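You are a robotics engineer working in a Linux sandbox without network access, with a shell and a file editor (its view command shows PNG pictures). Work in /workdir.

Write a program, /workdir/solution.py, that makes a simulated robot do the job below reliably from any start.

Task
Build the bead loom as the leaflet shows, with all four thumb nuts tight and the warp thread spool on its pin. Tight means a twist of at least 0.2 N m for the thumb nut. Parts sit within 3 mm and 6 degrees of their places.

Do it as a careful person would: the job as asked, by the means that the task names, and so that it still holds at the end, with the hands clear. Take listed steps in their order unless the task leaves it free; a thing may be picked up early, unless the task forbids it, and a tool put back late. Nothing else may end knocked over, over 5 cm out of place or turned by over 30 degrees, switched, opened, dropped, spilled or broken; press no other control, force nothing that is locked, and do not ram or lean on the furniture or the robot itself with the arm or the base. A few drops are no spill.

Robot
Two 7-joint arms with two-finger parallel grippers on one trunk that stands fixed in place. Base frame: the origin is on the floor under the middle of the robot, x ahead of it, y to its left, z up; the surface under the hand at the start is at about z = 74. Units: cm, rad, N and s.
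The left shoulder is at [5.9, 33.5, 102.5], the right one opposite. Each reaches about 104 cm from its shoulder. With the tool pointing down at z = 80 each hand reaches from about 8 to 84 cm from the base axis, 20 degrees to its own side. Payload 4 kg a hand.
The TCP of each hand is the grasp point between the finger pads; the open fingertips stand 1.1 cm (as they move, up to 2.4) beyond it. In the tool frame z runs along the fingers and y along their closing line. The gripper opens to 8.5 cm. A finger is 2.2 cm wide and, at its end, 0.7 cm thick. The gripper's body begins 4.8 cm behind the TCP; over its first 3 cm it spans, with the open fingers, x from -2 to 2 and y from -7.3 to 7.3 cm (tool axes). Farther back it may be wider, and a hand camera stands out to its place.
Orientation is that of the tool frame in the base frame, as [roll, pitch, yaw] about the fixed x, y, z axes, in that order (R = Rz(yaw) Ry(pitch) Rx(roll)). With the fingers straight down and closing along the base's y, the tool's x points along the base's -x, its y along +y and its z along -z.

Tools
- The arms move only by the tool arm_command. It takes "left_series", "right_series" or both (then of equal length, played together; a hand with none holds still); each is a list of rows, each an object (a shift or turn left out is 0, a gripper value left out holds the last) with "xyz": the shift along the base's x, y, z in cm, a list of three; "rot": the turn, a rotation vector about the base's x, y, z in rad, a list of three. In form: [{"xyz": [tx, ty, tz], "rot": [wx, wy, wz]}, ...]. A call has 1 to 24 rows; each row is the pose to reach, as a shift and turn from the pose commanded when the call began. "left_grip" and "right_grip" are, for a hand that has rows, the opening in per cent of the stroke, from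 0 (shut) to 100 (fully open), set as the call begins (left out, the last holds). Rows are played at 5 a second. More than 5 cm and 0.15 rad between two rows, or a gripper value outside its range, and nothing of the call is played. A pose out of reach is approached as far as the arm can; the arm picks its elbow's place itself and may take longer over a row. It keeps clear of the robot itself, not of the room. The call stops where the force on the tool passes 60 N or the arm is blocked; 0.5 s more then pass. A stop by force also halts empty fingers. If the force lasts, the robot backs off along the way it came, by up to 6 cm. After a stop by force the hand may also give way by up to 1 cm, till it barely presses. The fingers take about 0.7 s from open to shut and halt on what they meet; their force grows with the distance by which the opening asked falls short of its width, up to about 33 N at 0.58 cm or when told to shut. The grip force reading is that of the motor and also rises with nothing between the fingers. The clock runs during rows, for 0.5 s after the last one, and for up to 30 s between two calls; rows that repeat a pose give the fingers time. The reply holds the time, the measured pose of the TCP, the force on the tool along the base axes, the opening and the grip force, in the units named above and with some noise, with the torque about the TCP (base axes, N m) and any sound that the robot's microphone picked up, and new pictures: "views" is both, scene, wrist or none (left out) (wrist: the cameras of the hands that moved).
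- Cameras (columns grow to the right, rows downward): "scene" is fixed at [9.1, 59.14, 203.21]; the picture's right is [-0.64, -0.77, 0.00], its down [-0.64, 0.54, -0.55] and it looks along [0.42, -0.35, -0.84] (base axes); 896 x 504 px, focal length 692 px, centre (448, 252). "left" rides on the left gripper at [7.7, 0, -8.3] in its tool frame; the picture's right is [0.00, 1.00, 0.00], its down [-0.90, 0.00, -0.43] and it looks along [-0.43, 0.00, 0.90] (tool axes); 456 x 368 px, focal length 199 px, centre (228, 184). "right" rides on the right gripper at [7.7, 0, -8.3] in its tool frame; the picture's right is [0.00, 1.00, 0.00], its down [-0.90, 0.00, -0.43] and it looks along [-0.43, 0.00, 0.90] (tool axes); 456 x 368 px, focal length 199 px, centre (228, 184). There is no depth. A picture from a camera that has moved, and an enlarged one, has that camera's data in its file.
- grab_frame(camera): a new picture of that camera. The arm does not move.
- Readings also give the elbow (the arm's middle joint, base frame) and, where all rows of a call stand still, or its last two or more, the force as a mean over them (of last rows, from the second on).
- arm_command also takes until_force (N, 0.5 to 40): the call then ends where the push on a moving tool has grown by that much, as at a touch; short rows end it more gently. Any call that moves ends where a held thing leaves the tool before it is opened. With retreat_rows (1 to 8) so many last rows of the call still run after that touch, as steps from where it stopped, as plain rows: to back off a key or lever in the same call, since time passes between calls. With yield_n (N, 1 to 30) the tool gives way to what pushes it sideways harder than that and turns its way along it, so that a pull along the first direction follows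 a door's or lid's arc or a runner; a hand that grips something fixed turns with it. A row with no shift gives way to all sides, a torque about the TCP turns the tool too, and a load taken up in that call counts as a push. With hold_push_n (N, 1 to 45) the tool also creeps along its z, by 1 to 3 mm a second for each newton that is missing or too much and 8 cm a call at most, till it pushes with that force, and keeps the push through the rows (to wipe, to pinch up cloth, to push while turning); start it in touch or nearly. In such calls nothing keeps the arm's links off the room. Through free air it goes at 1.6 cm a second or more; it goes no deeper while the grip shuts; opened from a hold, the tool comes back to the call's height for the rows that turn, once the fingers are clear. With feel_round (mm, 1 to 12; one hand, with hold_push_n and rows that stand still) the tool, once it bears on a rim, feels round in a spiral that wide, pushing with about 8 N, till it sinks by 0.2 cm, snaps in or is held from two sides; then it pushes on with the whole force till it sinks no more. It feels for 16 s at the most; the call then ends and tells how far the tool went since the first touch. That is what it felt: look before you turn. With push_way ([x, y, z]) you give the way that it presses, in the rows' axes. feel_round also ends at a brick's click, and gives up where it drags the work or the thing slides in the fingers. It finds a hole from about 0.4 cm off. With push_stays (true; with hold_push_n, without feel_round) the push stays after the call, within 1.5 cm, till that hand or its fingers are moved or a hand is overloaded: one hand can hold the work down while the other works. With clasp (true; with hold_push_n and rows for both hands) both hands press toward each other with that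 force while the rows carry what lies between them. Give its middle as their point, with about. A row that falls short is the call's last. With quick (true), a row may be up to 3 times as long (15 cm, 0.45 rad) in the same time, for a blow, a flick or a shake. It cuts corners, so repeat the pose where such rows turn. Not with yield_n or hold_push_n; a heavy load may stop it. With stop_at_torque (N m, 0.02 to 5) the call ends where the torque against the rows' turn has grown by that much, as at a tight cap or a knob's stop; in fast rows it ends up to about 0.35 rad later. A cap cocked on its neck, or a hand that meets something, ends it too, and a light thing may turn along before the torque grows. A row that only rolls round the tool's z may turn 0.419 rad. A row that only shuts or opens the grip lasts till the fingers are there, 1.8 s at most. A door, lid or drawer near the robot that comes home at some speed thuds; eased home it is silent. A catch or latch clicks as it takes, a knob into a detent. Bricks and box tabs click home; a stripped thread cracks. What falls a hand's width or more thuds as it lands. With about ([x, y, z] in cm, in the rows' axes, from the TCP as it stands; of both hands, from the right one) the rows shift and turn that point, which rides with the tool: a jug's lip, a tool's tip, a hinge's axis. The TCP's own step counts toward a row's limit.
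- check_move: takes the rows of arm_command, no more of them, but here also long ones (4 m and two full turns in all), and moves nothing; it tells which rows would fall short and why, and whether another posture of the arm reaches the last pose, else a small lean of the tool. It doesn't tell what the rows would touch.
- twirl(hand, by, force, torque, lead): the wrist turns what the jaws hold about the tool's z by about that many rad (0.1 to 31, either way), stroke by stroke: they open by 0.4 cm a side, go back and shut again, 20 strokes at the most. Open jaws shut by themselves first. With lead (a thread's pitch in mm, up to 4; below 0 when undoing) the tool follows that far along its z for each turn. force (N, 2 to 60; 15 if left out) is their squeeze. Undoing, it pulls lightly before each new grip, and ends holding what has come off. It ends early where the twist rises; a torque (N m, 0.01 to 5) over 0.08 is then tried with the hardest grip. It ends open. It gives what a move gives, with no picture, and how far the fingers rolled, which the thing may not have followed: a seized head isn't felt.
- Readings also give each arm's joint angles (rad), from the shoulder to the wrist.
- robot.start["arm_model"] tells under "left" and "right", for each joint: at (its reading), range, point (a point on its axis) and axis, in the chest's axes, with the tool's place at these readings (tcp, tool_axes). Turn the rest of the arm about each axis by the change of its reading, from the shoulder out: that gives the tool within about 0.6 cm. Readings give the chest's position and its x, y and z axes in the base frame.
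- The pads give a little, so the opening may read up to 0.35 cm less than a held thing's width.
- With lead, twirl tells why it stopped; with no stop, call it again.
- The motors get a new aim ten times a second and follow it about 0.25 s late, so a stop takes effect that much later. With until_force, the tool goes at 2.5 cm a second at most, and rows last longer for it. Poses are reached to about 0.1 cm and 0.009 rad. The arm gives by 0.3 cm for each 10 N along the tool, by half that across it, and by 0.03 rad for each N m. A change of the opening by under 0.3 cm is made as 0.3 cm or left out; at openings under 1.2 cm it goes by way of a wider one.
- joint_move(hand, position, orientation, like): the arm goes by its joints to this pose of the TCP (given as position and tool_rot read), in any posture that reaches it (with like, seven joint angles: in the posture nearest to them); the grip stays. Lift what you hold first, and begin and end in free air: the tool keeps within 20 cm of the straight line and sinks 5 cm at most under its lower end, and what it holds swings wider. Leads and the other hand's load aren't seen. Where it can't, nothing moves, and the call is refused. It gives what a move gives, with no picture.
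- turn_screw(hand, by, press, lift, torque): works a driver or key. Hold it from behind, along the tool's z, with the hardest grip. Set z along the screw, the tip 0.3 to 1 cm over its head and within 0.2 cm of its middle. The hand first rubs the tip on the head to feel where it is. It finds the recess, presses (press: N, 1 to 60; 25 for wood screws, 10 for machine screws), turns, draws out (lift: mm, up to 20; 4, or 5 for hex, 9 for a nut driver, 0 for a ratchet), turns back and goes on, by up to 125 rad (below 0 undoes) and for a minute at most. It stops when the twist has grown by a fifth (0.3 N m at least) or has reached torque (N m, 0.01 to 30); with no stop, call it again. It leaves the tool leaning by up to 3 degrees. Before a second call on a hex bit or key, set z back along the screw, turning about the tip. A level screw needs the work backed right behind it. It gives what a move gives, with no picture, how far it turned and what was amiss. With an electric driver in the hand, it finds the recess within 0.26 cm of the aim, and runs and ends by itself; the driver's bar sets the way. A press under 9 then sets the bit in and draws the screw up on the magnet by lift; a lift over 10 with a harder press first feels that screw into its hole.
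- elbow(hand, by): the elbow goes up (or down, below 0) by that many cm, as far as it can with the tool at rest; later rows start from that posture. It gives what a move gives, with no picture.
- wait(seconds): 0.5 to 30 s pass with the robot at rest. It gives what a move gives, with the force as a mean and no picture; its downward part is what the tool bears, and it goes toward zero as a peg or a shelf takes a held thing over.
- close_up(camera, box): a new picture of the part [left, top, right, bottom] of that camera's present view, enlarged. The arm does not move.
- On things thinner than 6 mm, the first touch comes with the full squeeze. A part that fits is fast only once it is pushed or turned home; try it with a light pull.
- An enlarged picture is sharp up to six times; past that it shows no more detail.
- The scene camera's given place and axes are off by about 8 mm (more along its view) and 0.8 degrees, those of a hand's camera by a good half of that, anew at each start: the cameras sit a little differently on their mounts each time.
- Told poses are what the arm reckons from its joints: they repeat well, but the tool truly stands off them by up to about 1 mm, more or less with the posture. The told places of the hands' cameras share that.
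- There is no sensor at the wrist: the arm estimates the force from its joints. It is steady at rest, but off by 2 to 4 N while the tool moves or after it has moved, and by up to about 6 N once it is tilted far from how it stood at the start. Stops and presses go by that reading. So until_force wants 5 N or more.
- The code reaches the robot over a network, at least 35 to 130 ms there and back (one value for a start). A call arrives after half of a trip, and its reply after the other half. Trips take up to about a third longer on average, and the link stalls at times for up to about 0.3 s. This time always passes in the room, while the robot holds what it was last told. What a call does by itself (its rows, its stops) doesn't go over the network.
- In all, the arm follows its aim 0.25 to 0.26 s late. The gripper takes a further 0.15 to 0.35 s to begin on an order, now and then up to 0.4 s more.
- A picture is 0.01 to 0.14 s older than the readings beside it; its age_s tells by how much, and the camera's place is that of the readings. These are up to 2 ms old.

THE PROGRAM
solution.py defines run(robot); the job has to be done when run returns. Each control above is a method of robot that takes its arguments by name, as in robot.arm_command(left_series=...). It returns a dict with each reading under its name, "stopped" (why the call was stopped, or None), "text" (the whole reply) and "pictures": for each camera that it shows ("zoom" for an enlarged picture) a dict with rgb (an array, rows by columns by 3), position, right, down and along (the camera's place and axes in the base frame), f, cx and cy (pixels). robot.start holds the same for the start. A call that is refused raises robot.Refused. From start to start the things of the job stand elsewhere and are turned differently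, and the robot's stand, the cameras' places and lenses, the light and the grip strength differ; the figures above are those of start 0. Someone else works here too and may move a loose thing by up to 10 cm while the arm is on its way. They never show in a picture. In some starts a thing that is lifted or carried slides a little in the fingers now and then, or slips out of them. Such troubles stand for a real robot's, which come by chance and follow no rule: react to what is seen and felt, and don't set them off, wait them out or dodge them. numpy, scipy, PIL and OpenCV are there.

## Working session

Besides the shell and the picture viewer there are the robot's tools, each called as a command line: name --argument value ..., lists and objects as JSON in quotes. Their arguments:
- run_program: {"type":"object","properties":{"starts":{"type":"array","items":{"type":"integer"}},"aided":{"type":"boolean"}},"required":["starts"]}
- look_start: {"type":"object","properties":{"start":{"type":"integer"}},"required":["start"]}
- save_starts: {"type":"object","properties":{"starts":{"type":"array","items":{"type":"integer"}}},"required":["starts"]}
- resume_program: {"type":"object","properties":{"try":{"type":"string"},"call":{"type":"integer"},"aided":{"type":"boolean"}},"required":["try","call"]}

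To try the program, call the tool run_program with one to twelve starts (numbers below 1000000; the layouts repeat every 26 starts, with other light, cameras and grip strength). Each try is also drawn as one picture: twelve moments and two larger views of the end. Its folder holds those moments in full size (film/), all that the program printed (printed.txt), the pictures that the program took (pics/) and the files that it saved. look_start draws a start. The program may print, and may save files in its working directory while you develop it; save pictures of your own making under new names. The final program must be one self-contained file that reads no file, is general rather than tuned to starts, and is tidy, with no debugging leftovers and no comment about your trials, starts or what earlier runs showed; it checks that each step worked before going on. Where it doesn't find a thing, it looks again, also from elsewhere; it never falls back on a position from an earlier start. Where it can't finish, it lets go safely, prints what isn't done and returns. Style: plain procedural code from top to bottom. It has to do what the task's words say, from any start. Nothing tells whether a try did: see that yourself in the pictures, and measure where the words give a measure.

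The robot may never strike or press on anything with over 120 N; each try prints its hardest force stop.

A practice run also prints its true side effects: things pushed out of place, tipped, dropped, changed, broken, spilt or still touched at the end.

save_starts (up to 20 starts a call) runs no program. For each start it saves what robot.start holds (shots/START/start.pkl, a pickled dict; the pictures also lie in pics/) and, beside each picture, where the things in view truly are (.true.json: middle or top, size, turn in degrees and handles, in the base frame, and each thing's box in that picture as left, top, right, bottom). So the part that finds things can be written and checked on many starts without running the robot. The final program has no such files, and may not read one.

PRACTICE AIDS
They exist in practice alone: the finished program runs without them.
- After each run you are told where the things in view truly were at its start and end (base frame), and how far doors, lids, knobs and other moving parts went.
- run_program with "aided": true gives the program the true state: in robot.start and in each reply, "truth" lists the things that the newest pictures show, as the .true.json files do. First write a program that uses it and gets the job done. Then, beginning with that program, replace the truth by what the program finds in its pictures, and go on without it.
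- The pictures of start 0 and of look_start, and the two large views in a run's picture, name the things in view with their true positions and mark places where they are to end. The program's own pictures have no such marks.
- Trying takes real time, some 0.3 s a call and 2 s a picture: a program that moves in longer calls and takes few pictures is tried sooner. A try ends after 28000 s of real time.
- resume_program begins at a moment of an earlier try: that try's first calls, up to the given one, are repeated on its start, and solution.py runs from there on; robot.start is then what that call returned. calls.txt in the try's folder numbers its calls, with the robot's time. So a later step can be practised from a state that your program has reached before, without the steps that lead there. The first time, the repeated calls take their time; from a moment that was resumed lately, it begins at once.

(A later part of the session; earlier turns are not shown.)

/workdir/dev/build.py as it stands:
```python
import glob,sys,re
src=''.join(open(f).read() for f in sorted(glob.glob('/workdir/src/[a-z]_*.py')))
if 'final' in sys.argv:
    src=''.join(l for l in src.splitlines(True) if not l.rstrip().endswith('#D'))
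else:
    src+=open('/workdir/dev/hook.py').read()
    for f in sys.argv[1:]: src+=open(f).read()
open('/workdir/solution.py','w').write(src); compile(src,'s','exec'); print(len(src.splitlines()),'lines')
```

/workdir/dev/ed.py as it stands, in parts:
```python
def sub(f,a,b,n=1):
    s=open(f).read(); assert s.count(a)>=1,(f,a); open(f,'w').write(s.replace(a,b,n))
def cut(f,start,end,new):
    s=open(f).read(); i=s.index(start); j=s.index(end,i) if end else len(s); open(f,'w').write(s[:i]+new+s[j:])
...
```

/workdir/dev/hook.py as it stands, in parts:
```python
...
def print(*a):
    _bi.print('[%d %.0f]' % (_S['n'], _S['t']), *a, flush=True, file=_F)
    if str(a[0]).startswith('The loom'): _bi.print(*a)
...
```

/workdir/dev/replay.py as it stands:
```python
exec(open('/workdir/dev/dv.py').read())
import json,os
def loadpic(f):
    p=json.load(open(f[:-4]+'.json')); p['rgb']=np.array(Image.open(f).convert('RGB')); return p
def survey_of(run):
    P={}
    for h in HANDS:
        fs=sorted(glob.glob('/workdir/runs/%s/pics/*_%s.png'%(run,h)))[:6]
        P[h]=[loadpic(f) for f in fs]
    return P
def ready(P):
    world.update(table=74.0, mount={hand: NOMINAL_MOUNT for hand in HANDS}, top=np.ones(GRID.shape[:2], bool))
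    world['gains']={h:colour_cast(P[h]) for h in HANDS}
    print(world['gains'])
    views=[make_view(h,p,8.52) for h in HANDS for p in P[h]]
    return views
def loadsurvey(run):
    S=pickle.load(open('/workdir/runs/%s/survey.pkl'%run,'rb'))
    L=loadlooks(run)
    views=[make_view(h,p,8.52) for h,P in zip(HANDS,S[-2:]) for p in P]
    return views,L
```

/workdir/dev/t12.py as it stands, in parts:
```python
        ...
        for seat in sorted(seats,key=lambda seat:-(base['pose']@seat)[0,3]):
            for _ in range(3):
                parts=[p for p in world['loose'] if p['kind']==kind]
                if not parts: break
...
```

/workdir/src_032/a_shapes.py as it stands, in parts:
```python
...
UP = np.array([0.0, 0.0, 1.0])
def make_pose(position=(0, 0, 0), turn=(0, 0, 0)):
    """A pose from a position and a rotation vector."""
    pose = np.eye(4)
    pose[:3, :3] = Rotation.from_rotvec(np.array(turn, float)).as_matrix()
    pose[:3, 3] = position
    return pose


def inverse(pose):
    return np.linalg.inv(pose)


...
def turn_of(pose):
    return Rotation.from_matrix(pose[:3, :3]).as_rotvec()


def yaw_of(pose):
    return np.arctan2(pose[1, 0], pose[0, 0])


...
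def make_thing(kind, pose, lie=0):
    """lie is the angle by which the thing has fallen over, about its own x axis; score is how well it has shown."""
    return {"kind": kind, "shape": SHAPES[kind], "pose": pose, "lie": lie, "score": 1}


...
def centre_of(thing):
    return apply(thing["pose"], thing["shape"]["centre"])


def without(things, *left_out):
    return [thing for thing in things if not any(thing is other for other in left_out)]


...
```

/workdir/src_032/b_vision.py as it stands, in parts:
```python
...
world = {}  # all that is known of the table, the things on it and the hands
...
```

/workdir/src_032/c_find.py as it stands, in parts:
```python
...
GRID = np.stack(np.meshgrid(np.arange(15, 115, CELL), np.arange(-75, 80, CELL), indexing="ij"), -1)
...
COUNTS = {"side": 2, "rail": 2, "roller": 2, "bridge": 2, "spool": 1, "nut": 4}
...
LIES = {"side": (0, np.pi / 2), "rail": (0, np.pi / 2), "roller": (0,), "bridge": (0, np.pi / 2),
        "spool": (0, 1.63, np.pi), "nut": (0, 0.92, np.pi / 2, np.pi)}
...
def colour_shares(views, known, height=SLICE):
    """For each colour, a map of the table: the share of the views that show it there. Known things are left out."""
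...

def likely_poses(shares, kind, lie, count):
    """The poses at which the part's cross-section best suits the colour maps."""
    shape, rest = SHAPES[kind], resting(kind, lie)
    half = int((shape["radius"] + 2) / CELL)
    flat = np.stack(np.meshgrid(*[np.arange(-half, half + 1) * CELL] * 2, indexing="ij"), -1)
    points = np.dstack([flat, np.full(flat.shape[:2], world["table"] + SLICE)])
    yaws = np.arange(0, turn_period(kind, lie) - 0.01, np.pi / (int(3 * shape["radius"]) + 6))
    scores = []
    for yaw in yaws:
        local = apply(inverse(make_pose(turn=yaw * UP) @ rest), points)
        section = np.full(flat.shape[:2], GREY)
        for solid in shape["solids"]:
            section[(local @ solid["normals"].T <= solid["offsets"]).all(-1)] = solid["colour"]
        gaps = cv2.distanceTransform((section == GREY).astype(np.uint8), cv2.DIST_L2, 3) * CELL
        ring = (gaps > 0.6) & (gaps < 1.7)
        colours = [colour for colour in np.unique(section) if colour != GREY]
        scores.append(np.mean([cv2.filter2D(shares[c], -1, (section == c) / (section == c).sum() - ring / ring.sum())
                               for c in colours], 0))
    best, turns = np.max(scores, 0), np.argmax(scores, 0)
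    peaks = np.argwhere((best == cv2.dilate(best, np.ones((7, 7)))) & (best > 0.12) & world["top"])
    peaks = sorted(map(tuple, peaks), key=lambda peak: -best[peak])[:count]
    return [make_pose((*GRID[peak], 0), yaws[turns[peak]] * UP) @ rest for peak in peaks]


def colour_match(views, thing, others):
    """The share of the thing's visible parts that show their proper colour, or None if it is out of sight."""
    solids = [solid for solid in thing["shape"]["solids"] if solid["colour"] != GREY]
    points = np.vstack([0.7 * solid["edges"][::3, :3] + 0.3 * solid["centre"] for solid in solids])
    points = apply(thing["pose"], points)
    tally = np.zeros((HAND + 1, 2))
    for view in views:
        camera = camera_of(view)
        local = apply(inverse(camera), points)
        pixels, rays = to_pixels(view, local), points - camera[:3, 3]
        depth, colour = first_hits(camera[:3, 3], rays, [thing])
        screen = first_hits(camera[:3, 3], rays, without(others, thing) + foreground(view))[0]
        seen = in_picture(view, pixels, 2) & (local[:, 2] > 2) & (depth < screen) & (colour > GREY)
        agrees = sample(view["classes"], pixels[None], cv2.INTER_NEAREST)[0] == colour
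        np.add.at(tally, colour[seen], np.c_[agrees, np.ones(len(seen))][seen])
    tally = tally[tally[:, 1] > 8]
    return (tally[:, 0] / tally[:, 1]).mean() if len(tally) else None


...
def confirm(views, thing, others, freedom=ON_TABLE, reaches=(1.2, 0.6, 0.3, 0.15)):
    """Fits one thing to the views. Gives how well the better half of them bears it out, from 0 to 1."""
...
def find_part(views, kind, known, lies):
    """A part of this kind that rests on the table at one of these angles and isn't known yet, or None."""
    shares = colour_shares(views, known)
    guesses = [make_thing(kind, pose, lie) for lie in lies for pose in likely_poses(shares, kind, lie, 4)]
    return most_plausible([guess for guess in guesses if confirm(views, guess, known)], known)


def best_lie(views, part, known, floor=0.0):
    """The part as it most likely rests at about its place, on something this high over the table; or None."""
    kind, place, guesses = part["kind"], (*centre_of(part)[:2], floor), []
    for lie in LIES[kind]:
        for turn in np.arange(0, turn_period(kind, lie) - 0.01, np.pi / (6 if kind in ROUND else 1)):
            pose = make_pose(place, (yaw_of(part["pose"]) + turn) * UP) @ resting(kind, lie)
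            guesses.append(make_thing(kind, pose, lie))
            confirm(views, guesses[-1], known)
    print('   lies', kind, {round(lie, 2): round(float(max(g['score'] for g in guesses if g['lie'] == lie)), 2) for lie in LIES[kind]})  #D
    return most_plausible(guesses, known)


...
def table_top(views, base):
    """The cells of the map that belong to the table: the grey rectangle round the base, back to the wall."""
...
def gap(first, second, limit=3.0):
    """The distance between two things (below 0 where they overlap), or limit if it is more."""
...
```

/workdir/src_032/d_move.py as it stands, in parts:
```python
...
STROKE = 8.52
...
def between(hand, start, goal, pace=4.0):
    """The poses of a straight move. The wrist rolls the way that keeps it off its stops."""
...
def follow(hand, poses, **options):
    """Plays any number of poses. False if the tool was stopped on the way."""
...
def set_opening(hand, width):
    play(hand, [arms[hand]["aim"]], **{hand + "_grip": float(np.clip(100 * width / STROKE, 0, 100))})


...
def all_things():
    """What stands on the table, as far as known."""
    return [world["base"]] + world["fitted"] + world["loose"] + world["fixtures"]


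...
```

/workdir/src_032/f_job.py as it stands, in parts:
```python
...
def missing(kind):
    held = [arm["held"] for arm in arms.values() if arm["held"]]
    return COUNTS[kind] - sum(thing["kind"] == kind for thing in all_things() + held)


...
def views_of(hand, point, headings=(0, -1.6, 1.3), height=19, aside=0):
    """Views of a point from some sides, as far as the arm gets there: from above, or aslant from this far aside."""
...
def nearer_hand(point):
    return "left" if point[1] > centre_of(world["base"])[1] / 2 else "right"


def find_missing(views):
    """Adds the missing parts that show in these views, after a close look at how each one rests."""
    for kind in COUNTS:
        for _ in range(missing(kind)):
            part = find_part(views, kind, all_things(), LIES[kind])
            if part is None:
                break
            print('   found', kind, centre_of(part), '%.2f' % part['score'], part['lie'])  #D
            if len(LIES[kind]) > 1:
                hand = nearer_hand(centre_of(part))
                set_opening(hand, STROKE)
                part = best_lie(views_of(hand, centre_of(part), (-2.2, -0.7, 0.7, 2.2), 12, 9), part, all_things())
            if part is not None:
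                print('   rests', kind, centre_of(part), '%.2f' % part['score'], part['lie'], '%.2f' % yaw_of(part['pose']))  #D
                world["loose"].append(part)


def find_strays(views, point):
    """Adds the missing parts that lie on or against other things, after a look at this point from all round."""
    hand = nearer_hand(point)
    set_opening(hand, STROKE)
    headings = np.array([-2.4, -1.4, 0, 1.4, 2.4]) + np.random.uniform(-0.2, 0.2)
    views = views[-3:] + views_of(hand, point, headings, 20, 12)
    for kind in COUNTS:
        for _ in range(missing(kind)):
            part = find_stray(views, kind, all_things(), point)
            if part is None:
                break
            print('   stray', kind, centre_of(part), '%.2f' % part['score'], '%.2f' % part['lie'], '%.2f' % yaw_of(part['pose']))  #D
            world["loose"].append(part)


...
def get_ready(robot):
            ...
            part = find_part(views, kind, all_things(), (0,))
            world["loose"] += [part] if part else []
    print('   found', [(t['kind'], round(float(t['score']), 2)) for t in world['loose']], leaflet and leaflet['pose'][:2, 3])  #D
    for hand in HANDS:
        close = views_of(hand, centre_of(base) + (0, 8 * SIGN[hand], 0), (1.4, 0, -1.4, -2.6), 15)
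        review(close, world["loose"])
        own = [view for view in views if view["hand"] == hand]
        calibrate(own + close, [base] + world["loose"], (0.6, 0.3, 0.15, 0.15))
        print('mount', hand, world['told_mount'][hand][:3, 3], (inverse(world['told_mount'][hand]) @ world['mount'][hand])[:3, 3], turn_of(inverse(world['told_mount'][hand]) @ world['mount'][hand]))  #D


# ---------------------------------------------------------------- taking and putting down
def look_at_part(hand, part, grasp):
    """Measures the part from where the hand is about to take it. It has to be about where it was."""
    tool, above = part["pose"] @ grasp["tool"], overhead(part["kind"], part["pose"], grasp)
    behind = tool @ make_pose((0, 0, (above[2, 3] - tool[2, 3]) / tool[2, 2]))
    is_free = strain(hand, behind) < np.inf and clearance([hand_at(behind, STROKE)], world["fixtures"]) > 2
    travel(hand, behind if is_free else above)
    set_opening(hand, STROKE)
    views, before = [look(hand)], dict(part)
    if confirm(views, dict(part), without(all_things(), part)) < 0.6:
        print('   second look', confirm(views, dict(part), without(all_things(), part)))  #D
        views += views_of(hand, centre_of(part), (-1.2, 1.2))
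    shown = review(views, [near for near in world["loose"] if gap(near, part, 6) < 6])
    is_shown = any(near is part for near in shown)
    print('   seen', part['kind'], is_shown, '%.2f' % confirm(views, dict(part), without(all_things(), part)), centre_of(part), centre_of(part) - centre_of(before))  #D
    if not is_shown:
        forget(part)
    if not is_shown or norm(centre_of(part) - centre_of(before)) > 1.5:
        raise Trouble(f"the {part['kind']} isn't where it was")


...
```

View /tmp/a.png

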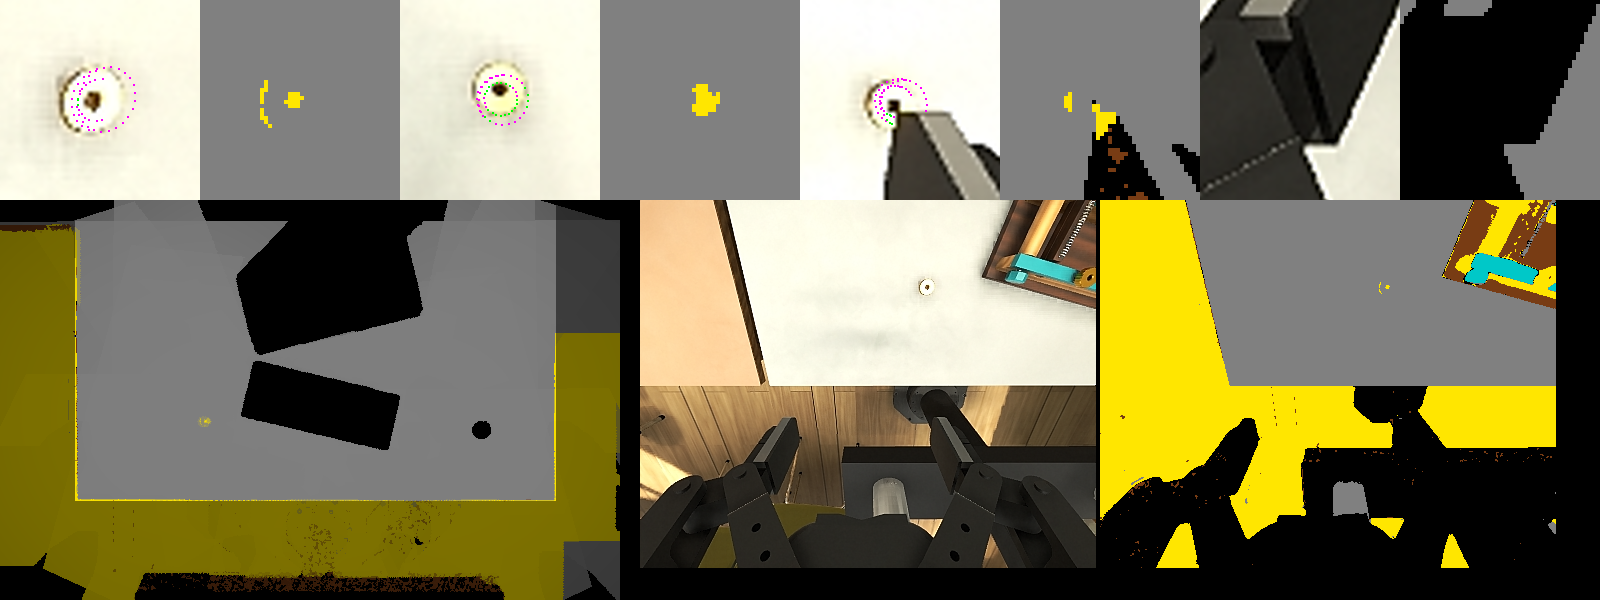

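```bash
cd /workdir && grep -h "seen nut\|second look" runs/032_start1029/log.txt | head; echo; grep -h "second look" runs/03[12]_*/log.txt | wc -l; grep -h -A1 "second look" runs/03[012]_*/log.txt | head -60; cat dev/ed.py
```

```text
[225 433]    seen nut True 0.84 [48.411  7.845 74.8  ] [ 0.044 -0.031 -0.   ]
[269 686]    seen nut True 0.85 [46.653 -5.714 74.8  ] [ 0.049 -0.01  -0.   ]
[314 943]    seen nut True 0.82 [ 46.084 -14.98   74.8  ] [ 0.064  0.117 -0.   ]

20
[157 334]    second look 0.2082950208146419
[161 344]    seen bridge 0.78 [ 32.266 -36.999  75.675] [0.075 0.151 0.   ]
--
[269 555]    second look 0.5915348421476905
[273 565]    seen rail 0.00 [69.  29.  74.6] [0. 0. 0.]
--
[240 487]    second look 0.5206405030061352
[244 496]    seen bridge 0.77 [ 81.007 -26.513  75.675] [0.007 0.487 0.   ]
--
[183 371]    second look 0.5250341716438178
[187 382]    seen bridge 0.82 [ 53.12  -29.364  75.675] [0.053 0.074 0.   ]
--
[216 444]    second look 0.5685154917883085
[220 455]    seen bridge 0.75 [ 58.025 -44.586  75.675] [-0.015  0.011  0.   ]
--
[540 1593]    second look 0.19757395356682944
[544 1602]    seen nut 0.92 [82.691 17.103 74.8  ] [ 0.023 -0.05   0.   ]
--
[1033 3136]    second look 0.4285325838363876
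[1037 3146]    seen spool 0.49 [83.325  5.823 76.5  ] [-0.14   0.037  0.   ]
--
[447 1347]    second look 0.5
[451 1356]    seen nut 0.00 [40.529  5.684 74.8  ] [0. 0. 0.]
--
[498 1461]    second look 0.5076923076923077
[502 1471]    seen nut 0.00 [40.603  5.648 74.8  ] [0. 0. 0.]
--
[522 1517]    second look 0.5409836065573771
[526 1526]    seen nut 0.00 [40.584  5.619 74.8  ] [0. 0. 0.]
--
[546 1571]    second look 0.5161290322580645
[550 1581]    seen nut 0.00 [40.603  5.617 74.8  ] [0. 0. 0.]
--
[570 1628]    second look 0.53125
[574 1636]    seen nut 0.56 [40.634  5.638 74.8  ] [ 0.053 -0.007 -0.   ]
--
[518 1854]    second look 0.5520065269082134
[522 1862]    seen spool 0.63 [ 57.378 -20.757  76.5  ] [-0.047 -0.002 -0.   ]
--
[601 2162]    second look 0.5820625036965159
[605 2171]    seen spool 0.61 [ 58.602 -21.465  76.5  ] [0.073 0.15  0.   ]
--
[174 357]    second look 0.5431387982522253
[178 367]    seen bridge 0.80 [ 32.396 -36.944  75.675] [ 0.092 -0.043  0.   ]
--
[575 2065]    second look 0.5733189485962783
[579 2075]    seen spool True 0.59 [ 58.588 -21.437  76.5  ] [ 0.064 -0.014  0.   ]
--
[204 434]    second look 0.2905547293962349
[208 442]    seen bridge True 0.54 [ 62.937 -32.647  75.675] [-0.063  0.001  0.   ]
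--
[174 356]    second look 0.5431276224418093
[178 364]    seen bridge True 0.79 [46.145 -8.915 75.675] [0.114 0.062 0.   ]
--
[668 2068]    second look 0.30827254738351195
[672 2077]    seen spool True 0.44 [ 58.718 -29.1    76.5  ] [ 0.075 -0.013  0.   ]
--
[197 406]    second look 0.29917404733297476
[201 415]    seen bridge True 0.87 [ 53.335 -20.523  75.675] [0.105 0.101 0.   ]
def sub(f,a,b,n=1):
    s=open(f).read(); assert s.count(a)>=1,(f,a); open(f,'w').write(s.replace(a,b,n))
def cut(f,start,end,new):
    s=open(f).read(); i=s.index(start); j=s.index(end,i) if end else len(s); open(f,'w').write(s[:i]+new+s[j:])
import glob
A,B,C,D,E,F=[(glob.glob('/workdir/src/%s_*.py'%k)+[None])[0] for k in 'abcdef']
```

```bash
cd /workdir && sed -n 292,392p src/f_job.py; cat src/d_move.py
```

```text
    arms[hand]["held"] = None
    set_opening(hand, max(opening, arms[hand]["width"] + 0.5))
    if back:
        go(hand, arms[hand]["aim"] @ make_pose((0, 0, -back)), 0.5)
    rise(hand)


def put_down(hand, put):
    """Sets the held part on the table. If that is to change how it rests, it has to be sought there."""
    arm = arms[hand]
    part = dict(arm["held"], pose=put["pose"])
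    travel(hand, overhead(part["kind"], put["pose"], arm["grasp"]))
    look_holding(hand)
    tool = put["pose"] @ inverse(arm["in_hand"])
    if strain(hand, tool, REACH + 0.6) == np.inf or lowest([hand_at(tool, put["opening"])]) < 0:
        tool = put["pose"] @ arm["grasp"]["tool"]
    go(hand, shifted(tool, 3 * UP), 2.0)
    press(hand, shifted(tool, -0.15 * UP), 6)
    print('   put', (arm['tool'] - tool)[:3, 3], arm['width'], arm['joints'])  #D
    settles = put["lie"] != part["lie"] or is_stray(part)
    let_go(hand, put["opening"], 2.0 * settles)
    world["loose"].append(part)
    if settles:
        forget(part)
        travel(hand, survey_poses(hand)[0])
        take_posture(hand, survey_poses(hand)[0])


def relay(plan):
    print('relay', plan['hand'], plan['part']['kind'], centre_of(plan['part']), '->', plan['put']['pose'][:2, 3], 'cost %.1f' % plan['grasp']['cost'], plan['grasp']['square'], plan['part']['lie'], plan['grasp']['lie'])  #D
    world["plan"] = plan
    take(plan)
    put_down(plan["hand"], plan["put"])


def slide(plan):
    """Draws a part over the table with the shut fingers on its top. Then it has to be sought again."""
    hand, part, arm = plan["hand"], plan["part"], arms[plan["hand"]]
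    print('slide', hand, part['kind'], centre_of(part), plan['shift'])  #D
    take_turn(hand)
    travel(hand, shifted(plan["tool"], (CARRY - lowest([hand_at(plan["tool"], 0)])) * UP))
    set_opening(hand, 0)
    if press(hand, shifted(plan["tool"], -1.2 * UP), 6):
        way = between(hand, arm["aim"], shifted(arm["aim"], plan["shift"]), 0.7)
        follow(hand, way, hold_push_n=8, push_way=[0, 0, -1])
        part["pose"] = shifted(part["pose"], plan["shift"])
    rise(hand)
    forget(part)


def clear_hands():
    """After a step has gone wrong: sets what a hand holds on the table, and lifts the hands clear."""
    for hand, arm in arms.items():
        for afresh in (True, False):
            try:
                rise(hand)
                if arm["held"]:
                    part, pose = arm["held"], arm["tool"] @ arm["in_hand"]
                    put = afresh and free_spot(hand, part["kind"], pose, arm["grasp"], part["lie"], all_things())
                    put_down(hand, put or arm["source"])
            except Trouble as trouble:
                print(f"While clearing the hand: {trouble}.")


# ---------------------------------------------------------------- bringing the base within reach

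def loom_seat(x, y, z, yaw=0.0):
    return make_pose((x, y, z), yaw * UP)


def studs_in_reach(base, margin):
    """Whether a hand can stand upright over each stud, as it must to turn the nut."""
    def reach(hand, stud):
        return norm(np.r_[stud[:2], world["table"] + CARRY + 2.9 + WRIST] - SHOULDERS[hand])

    return all(min(reach(hand, stud) for hand in HANDS) < REACH - margin
               for stud in apply(base, [(x, y, 0) for x, y in STUDS]))


def plan_drag():
    """The shortest pull that brings the studs within reach, with the parts that lie in its way."""
    loom, options = joined([world["base"]] + world["fitted"]), []
    for angle in np.arange(-0.6, 0.61, 0.2):
        shifts = [length * np.array([-np.cos(angle), np.sin(angle), 0]) for length in np.arange(1, 20, 0.5)]
        shift = next((shift for shift in shifts if studs_in_reach(shifted(loom["pose"], shift), 1.2)), None)
        if shift is not None:
            swept = [dict(loom, pose=shifted(loom["pose"], share * shift)) for share in (0.5, 1.15)]
            in_way = [part for part in world["loose"] if clearance([part], swept) < 1.5]
            off_table = not world["top"][cell_of(apply(swept[1]["pose"], SHAPES["base"]["corners"]))].all()
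            options.append((norm(shift) + 4 * abs(angle) + 8 * len(in_way) + 30 * off_table, shift, swept, in_way))
    if not options:
        raise Trouble("the base is out of reach")
    return min(options, key=lambda option: option[0])[1:]


def drag_base():
    """Clears the way and pulls the base nearer by the stud that is next to its middle."""
    shift, swept, in_way = plan_drag()
    print('drag', shift, [part['kind'] for part in in_way])  #D
    if in_way:
        plan = plan_relay(in_way[:1], keep_out=swept)
# ---------------------------------------------------------------- moving the arms

SIGN = {"left": 1, "right": -1}
SHOULDERS = {hand: np.array([6, 33 * SIGN[hand], 102.5]) for hand in HANDS}
UPPER_ARM = 42
FOREARM = 31.4
WRIST = 31  # from the wrist to the TCP
REACH = 72.4  # from the shoulder to the wrist
STROKE = 8.52
CARRY = 10.4  # over the table, clear of all that stands on it but the leaflet

arms = {hand: {} for hand in HANDS}  # for each: the measured and the commanded pose, the opening, what it holds


class Trouble(Exception):
    """A step didn't work out."""


def note(reply):
    for hand, arm in arms.items():
        if hand + "_position" in reply:
            turn = Rotation.from_euler("xyz", reply[hand + "_tool_rot"]).as_rotvec()
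            arm.update(tool=make_pose(reply[hand + "_position"], turn), width=reply[hand + "_width"],
                       force=np.array(reply[hand + "_ft_force"]), squeeze=reply[hand + "_gripper_force"],
                       roll=-SIGN[hand] * reply[hand + "_joint angles"][6])
            arm["joints"] = reply[hand + "_joint angles"]  #D
    return reply


def call(control, **arguments):
    """Uses one of the robot's controls and notes the readings."""
    try:
        return note(getattr(world["robot"], control)(**arguments))
    except world["robot"].Refused as refusal:
        raise Trouble(f"{control} was refused ({refusal})") from refusal


def tool_pose(position, heading, lean=(0, 0, 0)):
    """The tool pointing down with its camera toward heading, then leant by a level rotation vector."""
    return make_pose(position, lean) @ make_pose(turn=heading * UP) @ make_pose(turn=(np.pi, 0, 0))


def tilted(position, heading, tilt):
    """The tool with its fingers swung toward the camera's side by tilt."""
    return tool_pose(position, heading, tilt * np.array([np.sin(heading), -np.cos(heading), 0]))


def heading_and_lean(tool, near):
    axis = np.array([tool[1, 2], -tool[0, 2], 0])
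    lean = axis * np.arctan2(norm(axis), -tool[2, 2]) / (norm(axis) + 1e-12)
    return near + wrap(yaw_of(make_pose(turn=-lean) @ tool) - near), lean


def wrist_of(hand, tool):
    return tool[:3, 3] - WRIST * tool[:3, 2] - SHOULDERS[hand]


def bearing(hand, tool):
    wrist = wrist_of(hand, tool)
    return np.arctan2(wrist[1], wrist[0])


def wrist_bend(hand, tool):
    """How far the tool is bent down from the line of the forearm, with the elbow up."""
    wrist = wrist_of(hand, tool)
    dip = np.arccos(min((norm(wrist) ** 2 + FOREARM ** 2 - UPPER_ARM ** 2) / (2 * norm(wrist) * FOREARM), 1))
    return np.arctan2(-tool[2, 2], tool[:2, 2] @ wrist[:2] / norm(wrist[:2])) - dip + np.arcsin(wrist[2] / norm(wrist))


def strain(hand, tool, reach=REACH):
    """How awkward this pose is for the arm: 0 if easy, inf if out of its reach."""
    wrist = wrist_of(hand, tool)
    if norm(wrist) > reach or norm(wrist[:2]) < 20 or wrist[0] < 3 or SIGN[hand] * wrist[1] < -58:
        return np.inf
    roll, bend = abs(heading_and_lean(tool, bearing(hand, tool))[0] - bearing(hand, tool)), wrist_bend(hand, tool)
    if roll > 2.7 or bend > 1.9:
        return np.inf
    return (0.4 * max(norm(wrist) - 68, 0) + 0.15 * max(40 - norm(wrist[:2]), 0) + 2 * max(roll - 1.9, 0) + 0.1 * roll
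            + 0.05 * max(-SIGN[hand] * wrist[1] - 35, 0) + 5 * max(0.2 - bend, 0))


def between(hand, start, goal, pace=4.0):
    """The poses of a straight move. The wrist rolls the way that keeps it off its stops."""
    roll = arms[hand]["roll"] if start is arms[hand]["aim"] else 0
    first, first_lean = heading_and_lean(start, bearing(hand, start) + roll)
    hardly_turns = norm(turn_of(goal @ inverse(start))) < 0.1 and norm(goal[:2, 3] - start[:2, 3]) < 3
    last, last_lean = heading_and_lean(goal, first if hardly_turns else bearing(hand, goal))
    shift = goal[:3, 3] - start[:3, 3]
    count = int(max(norm(shift) / pace, (abs(last - first) + norm(last_lean - first_lean)) / 0.14)) + 1
    return [tool_pose(start[:3, 3] + t * shift, first + t * (last - first), first_lean + t * (last_lean - first_lean))
            for t in np.arange(1, count + 1) / count]


def lose_aim(hand):
    """After a move that the robot has steered itself, the measured pose stands in for the commanded one."""
    arms[hand].update(aim=arms[hand]["tool"], doubt=1.0)


def play(hand, poses, **options):
    """Plays the poses as one call. Keeps track of the commanded pose, and of what the hand holds."""
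    arm = arms[hand]
    start = arm["aim"]
    rows = [{"xyz": (pose[:3, 3] - start[:3, 3]).tolist(), "rot": turn_of(pose @ inverse(start)).tolist()}
            for pose in poses]
    reply = call("arm_command", **{hand + "_series": rows}, **options)
    arm["aim"] = poses[-1]
    way, got = poses[-1][:3, 3] - start[:3, 3], arm["tool"][:3, 3] - start[:3, 3]
    if reply["stopped"] and "until_force" in options:
        arm["aim"] = shifted(start, way * (got @ way) / (way @ way + 1e-9))
    elif reply["stopped"] or "hold_push_n" in options:
        lose_aim(hand)
    if arm["held"] and "left the tool" in (reply["stopped"] or ""):
        call("wait", seconds=1.0)
    if arm["held"] and arm["width"] < arm["grasp"]["least"] - 0.3:
        kind, arm["held"] = arm["held"]["kind"], None
        world["lost_near"] = arm["tool"][:3, 3] - got * min(1, 14 / (norm(got) + 1e-9))  # the stop comes late
        raise Trouble(f"the {kind} has slipped out of the fingers")
    return reply


def follow(hand, poses, **options):
    """Plays any number of poses. False if the tool was stopped on the way."""
    for first in range(0, len(poses), 24):
        reply = play(hand, poses[first:first + 24], **options)
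        if reply["stopped"]:
            if 'changed by as much' not in reply['stopped']: print('   stopped', hand, poses[-1][:3, 3], reply['stopped'])  #D
            return False
    return True


def press(hand, goal, force, pace=0.3):
    """Moves the tool straight toward the goal till it touches something. True if it did."""
    return not follow(hand, between(hand, arms[hand]["aim"], goal, pace), until_force=force)


def go(hand, goal, pace=4.0):
    """Moves the tool straight to the goal through free air. False if it was stopped or fell short."""
    arm = arms[hand]
    for _ in range(2):
        if not follow(hand, between(hand, arm["aim"], goal, pace)):
            return False
        miss = inverse(goal) @ arm["tool"]
        if norm(miss[:3, 3]) < 0.45 and norm(turn_of(miss)) < 0.04:
            # The mean of many readings tells best where the commanded pose is.
            arm["aim"] = goal @ make_pose(arm["doubt"] * miss[:3, 3], arm["doubt"] * turn_of(miss))
            arm["doubt"] = max(arm["doubt"] / (1 + arm["doubt"]), 0.2)
            return True
        print('   short', hand, goal[:3, 3], miss[:3, 3], turn_of(miss), arm['joints'])  #D
        lose_aim(hand)
    return False


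def must_go(hand, goal, pace=4.0):
    if not go(hand, goal, pace):
        raise Trouble(f"the {hand} arm didn't get to where it was sent")


def set_opening(hand, width):
    play(hand, [arms[hand]["aim"]], **{hand + "_grip": float(np.clip(100 * width / STROKE, 0, 100))})


def look(hand):
    """A view from the hand's camera, once the arm has come to rest."""
    reply = play(hand, [arms[hand]["aim"]], views="wrist")
    view = make_view(hand, reply["pictures"][hand], arms[hand]["width"])
    return dict(view, carried=moving_things(hand, view["tool"])[1:])


def all_things():
    """What stands on the table, as far as known."""
    return [world["base"]] + world["fitted"] + world["loose"] + world["fixtures"]


def moving_things(hand, tool):
    """The hand, and what it holds, with the tool at this pose."""
    arm = arms[hand]
    held = [make_thing(arm["held"]["kind"], tool @ arm["in_hand"])] if arm["held"] else []
    return [hand_at(tool, arm["width"])] + held


def clearance(things, obstacles, limit=3.0):
    return min([gap(thing, obstacle, limit) for thing in things for obstacle in obstacles], default=limit)


def rise(hand):
    """Lifts the hand straight up to where it can travel."""
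    aim = arms[hand]["aim"]
    short = CARRY - lowest(moving_things(hand, aim))
    if short > 0.3:
        go(hand, shifted(aim, short * UP), 2.0)


def travel(hand, goal):
    """Takes the hand to the goal above the parts, round the leaflet if need be."""
    rise(hand)
    start = arms[hand]["aim"]
    ends = [moving_things(hand, end) for end in (start, goal)]
    room = min([2.5] + [clearance(end, world["fixtures"]) - 0.3 for end in ends])
    height = min([CARRY] + [lowest(end) for end in ends]) - 1.5
    reach = max(REACH, norm(wrist_of(hand, start))) + 0.8
    routes = [[start, goal]] + [[start, shifted(start, shift), shifted(goal, shift), goal]
                                for up in (0, 5, 12, 20) for back in (0, 4, 8, 14, 22) for shift in [(-back, 0, up)]]
    for route in routes:
        poses = [pose for first, last in zip(route, route[1:]) for pose in between(hand, first, last, 3.0)]
        if all(norm(wrist_of(hand, pose)) < reach and lowest(moving_things(hand, pose)) > height
               and clearance(moving_things(hand, pose), world["fixtures"]) >= room for pose in poses):
            if len(route) > 2: print('   detour', route[1][:3, 3] - start[:3, 3])  #D
            for pose in route[1:]:
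                must_go(hand, pose)
            return
    raise Trouble("there is no free way for the hand")


def take_posture(hand, tool):
    """Takes the hand to this upright pose by the joints, with the elbow up and the wrist amid its range."""
    try:
        call("joint_move", hand=hand, position=tool[:3, 3].tolist(), orientation=[np.pi, 0, 0],
             like=[-0.2, 0.4, -0.2, 1.4, 0.1, 1.35, 0])
        arms[hand].update(aim=tool, doubt=0.5)
    except Trouble:
        must_go(hand, tool)


def park(hand):
    if not arms[hand]["parked"]:
        travel(hand, tilted((50, 44 * SIGN[hand], world["table"] + 28), 1.6 * SIGN[hand], -0.2))
        arms[hand]["parked"] = True


def take_turn(hand):
    """Gets the other hand out of this one's way."""
    park("left" if hand == "right" else "right")
    arms[hand]["parked"] = False
```

```bash
cd /workdir && cat > /tmp/v2.py <<'EOF'
exec(open('/workdir/dev/replay.py').read())
import inspect,re
src=open('/workdir/src/c_find.py').read()
i=src.index('def likely_poses'); j=src.index('def colour_match')
s=src[i:j].replace('best > 0.12','best > 0.02').replace('return [make_pose((*GRID[peak], 0), yaws[turns[peak]] * UP) @ rest for peak in peaks]','return [(GRID[p].tolist(),round(float(best[p]),3)) for p in peaks]').replace('def likely_poses','def peaks_of')
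exec(s)
views,L=loadsurvey('032_start1029')
base=L[0]['T'][0]
world['top']=table_top(views,base)
T0=L[8]['T']
print(len(T0), peaks_of(colour_shares(views,T0),'nut',0,6))
for a,b in ((351,375),(387,411),(421,445),(457,481),(493,517),(527,551)):
    ls=[l for l in L if a<l['n']<=b]; vs=[l['view'] for l in ls]; T=ls[-1]['T']
    print(len(vs),peaks_of(colour_shares(vs,T),'nut',0,6))
EOF
python3 /tmp/v2.py
```

```text
14 [([59.5, 28.75], 0.454), ([58.5, -33.0], 0.053), ([58.75, -32.5], 0.053)]
10 [([59.5, 28.75], 0.448)]
10 [([59.25, 28.5], 0.41)]
10 [([59.5, 28.75], 0.38)]
10 [([59.5, 28.75], 0.354)]
10 [([59.5, 28.75], 0.289)]
10 [([59.75, 28.5], 0.449)]
```

```bash
cd /workdir && cat > /tmp/e1.py <<'EOF'
exec(open('/workdir/dev/ed.py').read())
sub(C,'''def best_lie(views''','''def faint_parts(views, kind, known):
    """Guesses at the free spots that show this kind's colours, for a part whose outline is lost in a glare."""
    guesses = [make_thing(kind, pose) for pose in likely_poses(colour_shares(views, known), kind, 0, 4)]
    return [guess for guess in guesses if all(gap(guess, thing) > 0 for thing in known)][:2]


def best_lie(views''')
cut(F,'def find_missing(views):','def find_strays(','''def views_all_round(hand, part):
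    """Close views of a part, aslant from four sides."""
    set_opening(hand, STROKE)
    return views_of(hand, centre_of(part), (-2.2, -0.7, 0.7, 2.2), 12, 9)


def find_missing(views):
    """Adds the missing parts that show in these views, if only faintly, after a close look at how each one rests."""
    for kind in COUNTS:
        for _ in range(missing(kind)):
            part = find_part(views, kind, all_things(), LIES[kind])
            for guess in [part] if part else faint_parts(views, kind, all_things()):
                print('   found', kind, centre_of(guess), '%.2f' % guess['score'], guess['lie'])  #D
                if part is None or len(LIES[kind]) > 1:
                    part = best_lie(views_all_round(nearer_hand(centre_of(guess)), guess), guess, all_things())
                if part is not None:
                    print('   rests', kind, centre_of(part), '%.2f' % part['score'], part['lie'], '%.2f' % yaw_of(part['pose']))  #D
                    world["loose"].append(part)
                    break
            else:
                break


''')
sub(F,'''        views += views_of(hand, centre_of(part), (-1.2, 1.2))
    shown =''','''        views += views_of(hand, centre_of(part), (-1.2, 1.2))
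    if part["kind"] == "nut" and confirm(views, dict(part), without(all_things(), part)) < 0.6:
        print('   third look', confirm(views, dict(part), without(all_things(), part)))  #D
        views += views_all_round(hand, part)  # from above, the brass may be lost in a glare
    shown =''')
sub(F,'''turn_of(inverse(world['told_mount'][hand]) @ world['mount'][hand]))  #D
''','''turn_of(inverse(world['told_mount'][hand]) @ world['mount'][hand]))  #D
    find_missing(views)
''')
EOF
python3 /tmp/e1.py && python3 dev/build.py && grep -n "short\|didn't get" runs/032_start1031/log.txt; grep -n -B8 -A5 "didn't get" runs/032_start1031/log.txt
```

```text
2057 lines
52:[128 288]    short right [64.524 26.78  87.094] [ 0.387 -0.152 -0.458] [ 0.004  0.    -0.   ] [0.941, 1.204, -0.003, 0.506, 0.48, 1.03, -0.941]
53:[129 289]    short right [64.524 26.78  87.094] [-0.369  0.105  0.358] [-0.    -0.003 -0.002] [0.941, 1.204, 0.002, 0.539, 0.483, 1.005, -0.956]
54:[129 289] Trying again: the right arm didn't get to where it was sent.
46-[116 266]    seated 0.93 [ 0.048 -0.014 -0.   ] [ 0.    -0.    -0.003]
47-[116 266] fit roller right cost 1.80 [ 80.305 -13.58   75.269] -> [65.284 26.906] 4.2 3.4
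48-[119 270]    seen roller True 0.96 [ 80.24  -13.51   75.269] [-0.065  0.07  -0.   ]
49-[123 278]    grip right roller 2.42 [0.025 0.006 0.021] [ 0.001 -0.001 -0.004] [0.278, 1.033, -0.031, 1.304, 0.499, 0.239, -0.606]
50-[124 279]    askew 0.00 0.94 0
51-[127 287]    held 0.93 0.90 [-0.008 -0.015] 0.022 [0.026 0.05  0.014] w 2.42
52-[128 288]    short right [64.524 26.78  87.094] [ 0.387 -0.152 -0.458] [ 0.004  0.    -0.   ] [0.941, 1.204, -0.003, 0.506, 0.48, 1.03, -0.941]
53-[129 289]    short right [64.524 26.78  87.094] [-0.369  0.105  0.358] [-0.    -0.003 -0.002] [0.941, 1.204, 0.002, 0.539, 0.483, 1.005, -0.956]
54:[129 289] Trying again: the right arm didn't get to where it was sent.
55-[132 294]    held 0.93 0.93 [-0.018 -0.054] 0.011 [0.026 0.049 0.014] w 2.34
56-[134 298]    put [0.081 0.092 0.08 ] 2.34 [0.391, 1.138, -0.668, 1.328, 0.55, 0.351, 0.321]
57-[136 302] fit roller left cost 0.00 [53.    23.    75.269] -> [65.284 26.906] 4.2 3.4
58-[142 317]    seen roller True 0.91 [52.989 23.126 75.269] [-0.011  0.126 -0.   ]
59-[146 326]    grip left roller 2.34 [0.041 0.021 0.032] [0.004 0.    0.002] [-0.138, 0.853, -0.552, 1.723, 0.623, 0.744, 1.042]
```

```bash
cd /workdir && cat > /tmp/e2.py <<'EOF'
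exec(open('/workdir/dev/ed.py').read())
sub(D,'''    for _ in range(2):
        if not follow(hand, between(hand, arm["aim"], goal, pace)):''','''    for _ in range(3):
        if not follow(hand, between(hand, arm["aim"], goal, pace)):''')
EOF
python3 /tmp/e2.py && python3 dev/build.py && cat dev/hook.py dev/build.py
```

```text
2057 lines


import pickle as _pk, builtins as _bi, time as _tm, traceback as _tb
np.set_printoptions(precision=3, suppress=True, linewidth=200)
_LOG = []; _S = {'t': 0, 'n': 0}
_F = open('log.txt', 'w')
def print(*a):
    _bi.print('[%d %.0f]' % (_S['n'], _S['t']), *a, flush=True, file=_F)
    if str(a[0]).startswith('The loom'): _bi.print(*a)
class _Spy:
    def __init__(s, r): s.r = r; s.start = r.start; s.Refused = r.Refused
    def __getattr__(s, k):
        f = getattr(s.r, k)
        def g(*a, **kw):
            _S['n'] += 1
            r = f(*a, **kw); _S['t'] = r.get('time', _S['t']); _S['last'] = r
            snd = [l for l in r.get('text', '').split('\n') if 'sound' in l.lower() or 'heard' in l.lower()]
            if snd: print('   SOUND', snd)
            return r
        return g
def NUTS():
    return [(t['centre'], t['yaw']) for t in _S['last'].get('truth') or [] if t['name'] == 'thumb nut' and t['centre'][2] > 80 and any(norm(np.array(t['centre'][:2]) - a['tool'][:2, 3]) < 2 for a in arms.values())]
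_look = look
def look(hand):
    v = _look(hand); a = arms[hand]; r = _S['last']
    _LOG.append(dict(n=_S['n'], hand=hand, pic=r['pictures'][hand], width=a['width'], truth=r.get('truth'), mount=world['mount'][hand], told=world['told_mount'][hand],
                     held=(a['held']['kind'], a['in_hand']) if a['held'] else None,
                     things=[(t['kind'], t['pose'], t['lie']) for t in all_things()], nfit=len(world['fitted'])))
    return v
_cc = colour_cast
def colour_cast(pictures):
    _S.setdefault('survey', []).append(pictures)
    return _cc(pictures)
_run = run
def run(robot):
    t0 = _tm.process_time()
    try: _run(_Spy(robot))
    except Exception: _bi.print(_tb.format_exc())
    print('cpu %.0f' % (_tm.process_time() - t0))
    _pk.dump((_LOG, world.get('gains')), open('looks.pkl', 'wb')); _pk.dump(_S.get('survey'), open('survey.pkl', 'wb'))
import glob,sys,re
src=''.join(open(f).read() for f in sorted(glob.glob('/workdir/src/[a-z]_*.py')))
if 'final' in sys.argv:
    src=''.join(l for l in src.splitlines(True) if not l.rstrip().endswith('#D'))
else:
    src+=open('/workdir/dev/hook.py').read()
    for f in sys.argv[1:]: src+=open(f).read()
open('/workdir/solution.py','w').write(src); compile(src,'s','exec'); print(len(src.splitlines()),'lines')
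```

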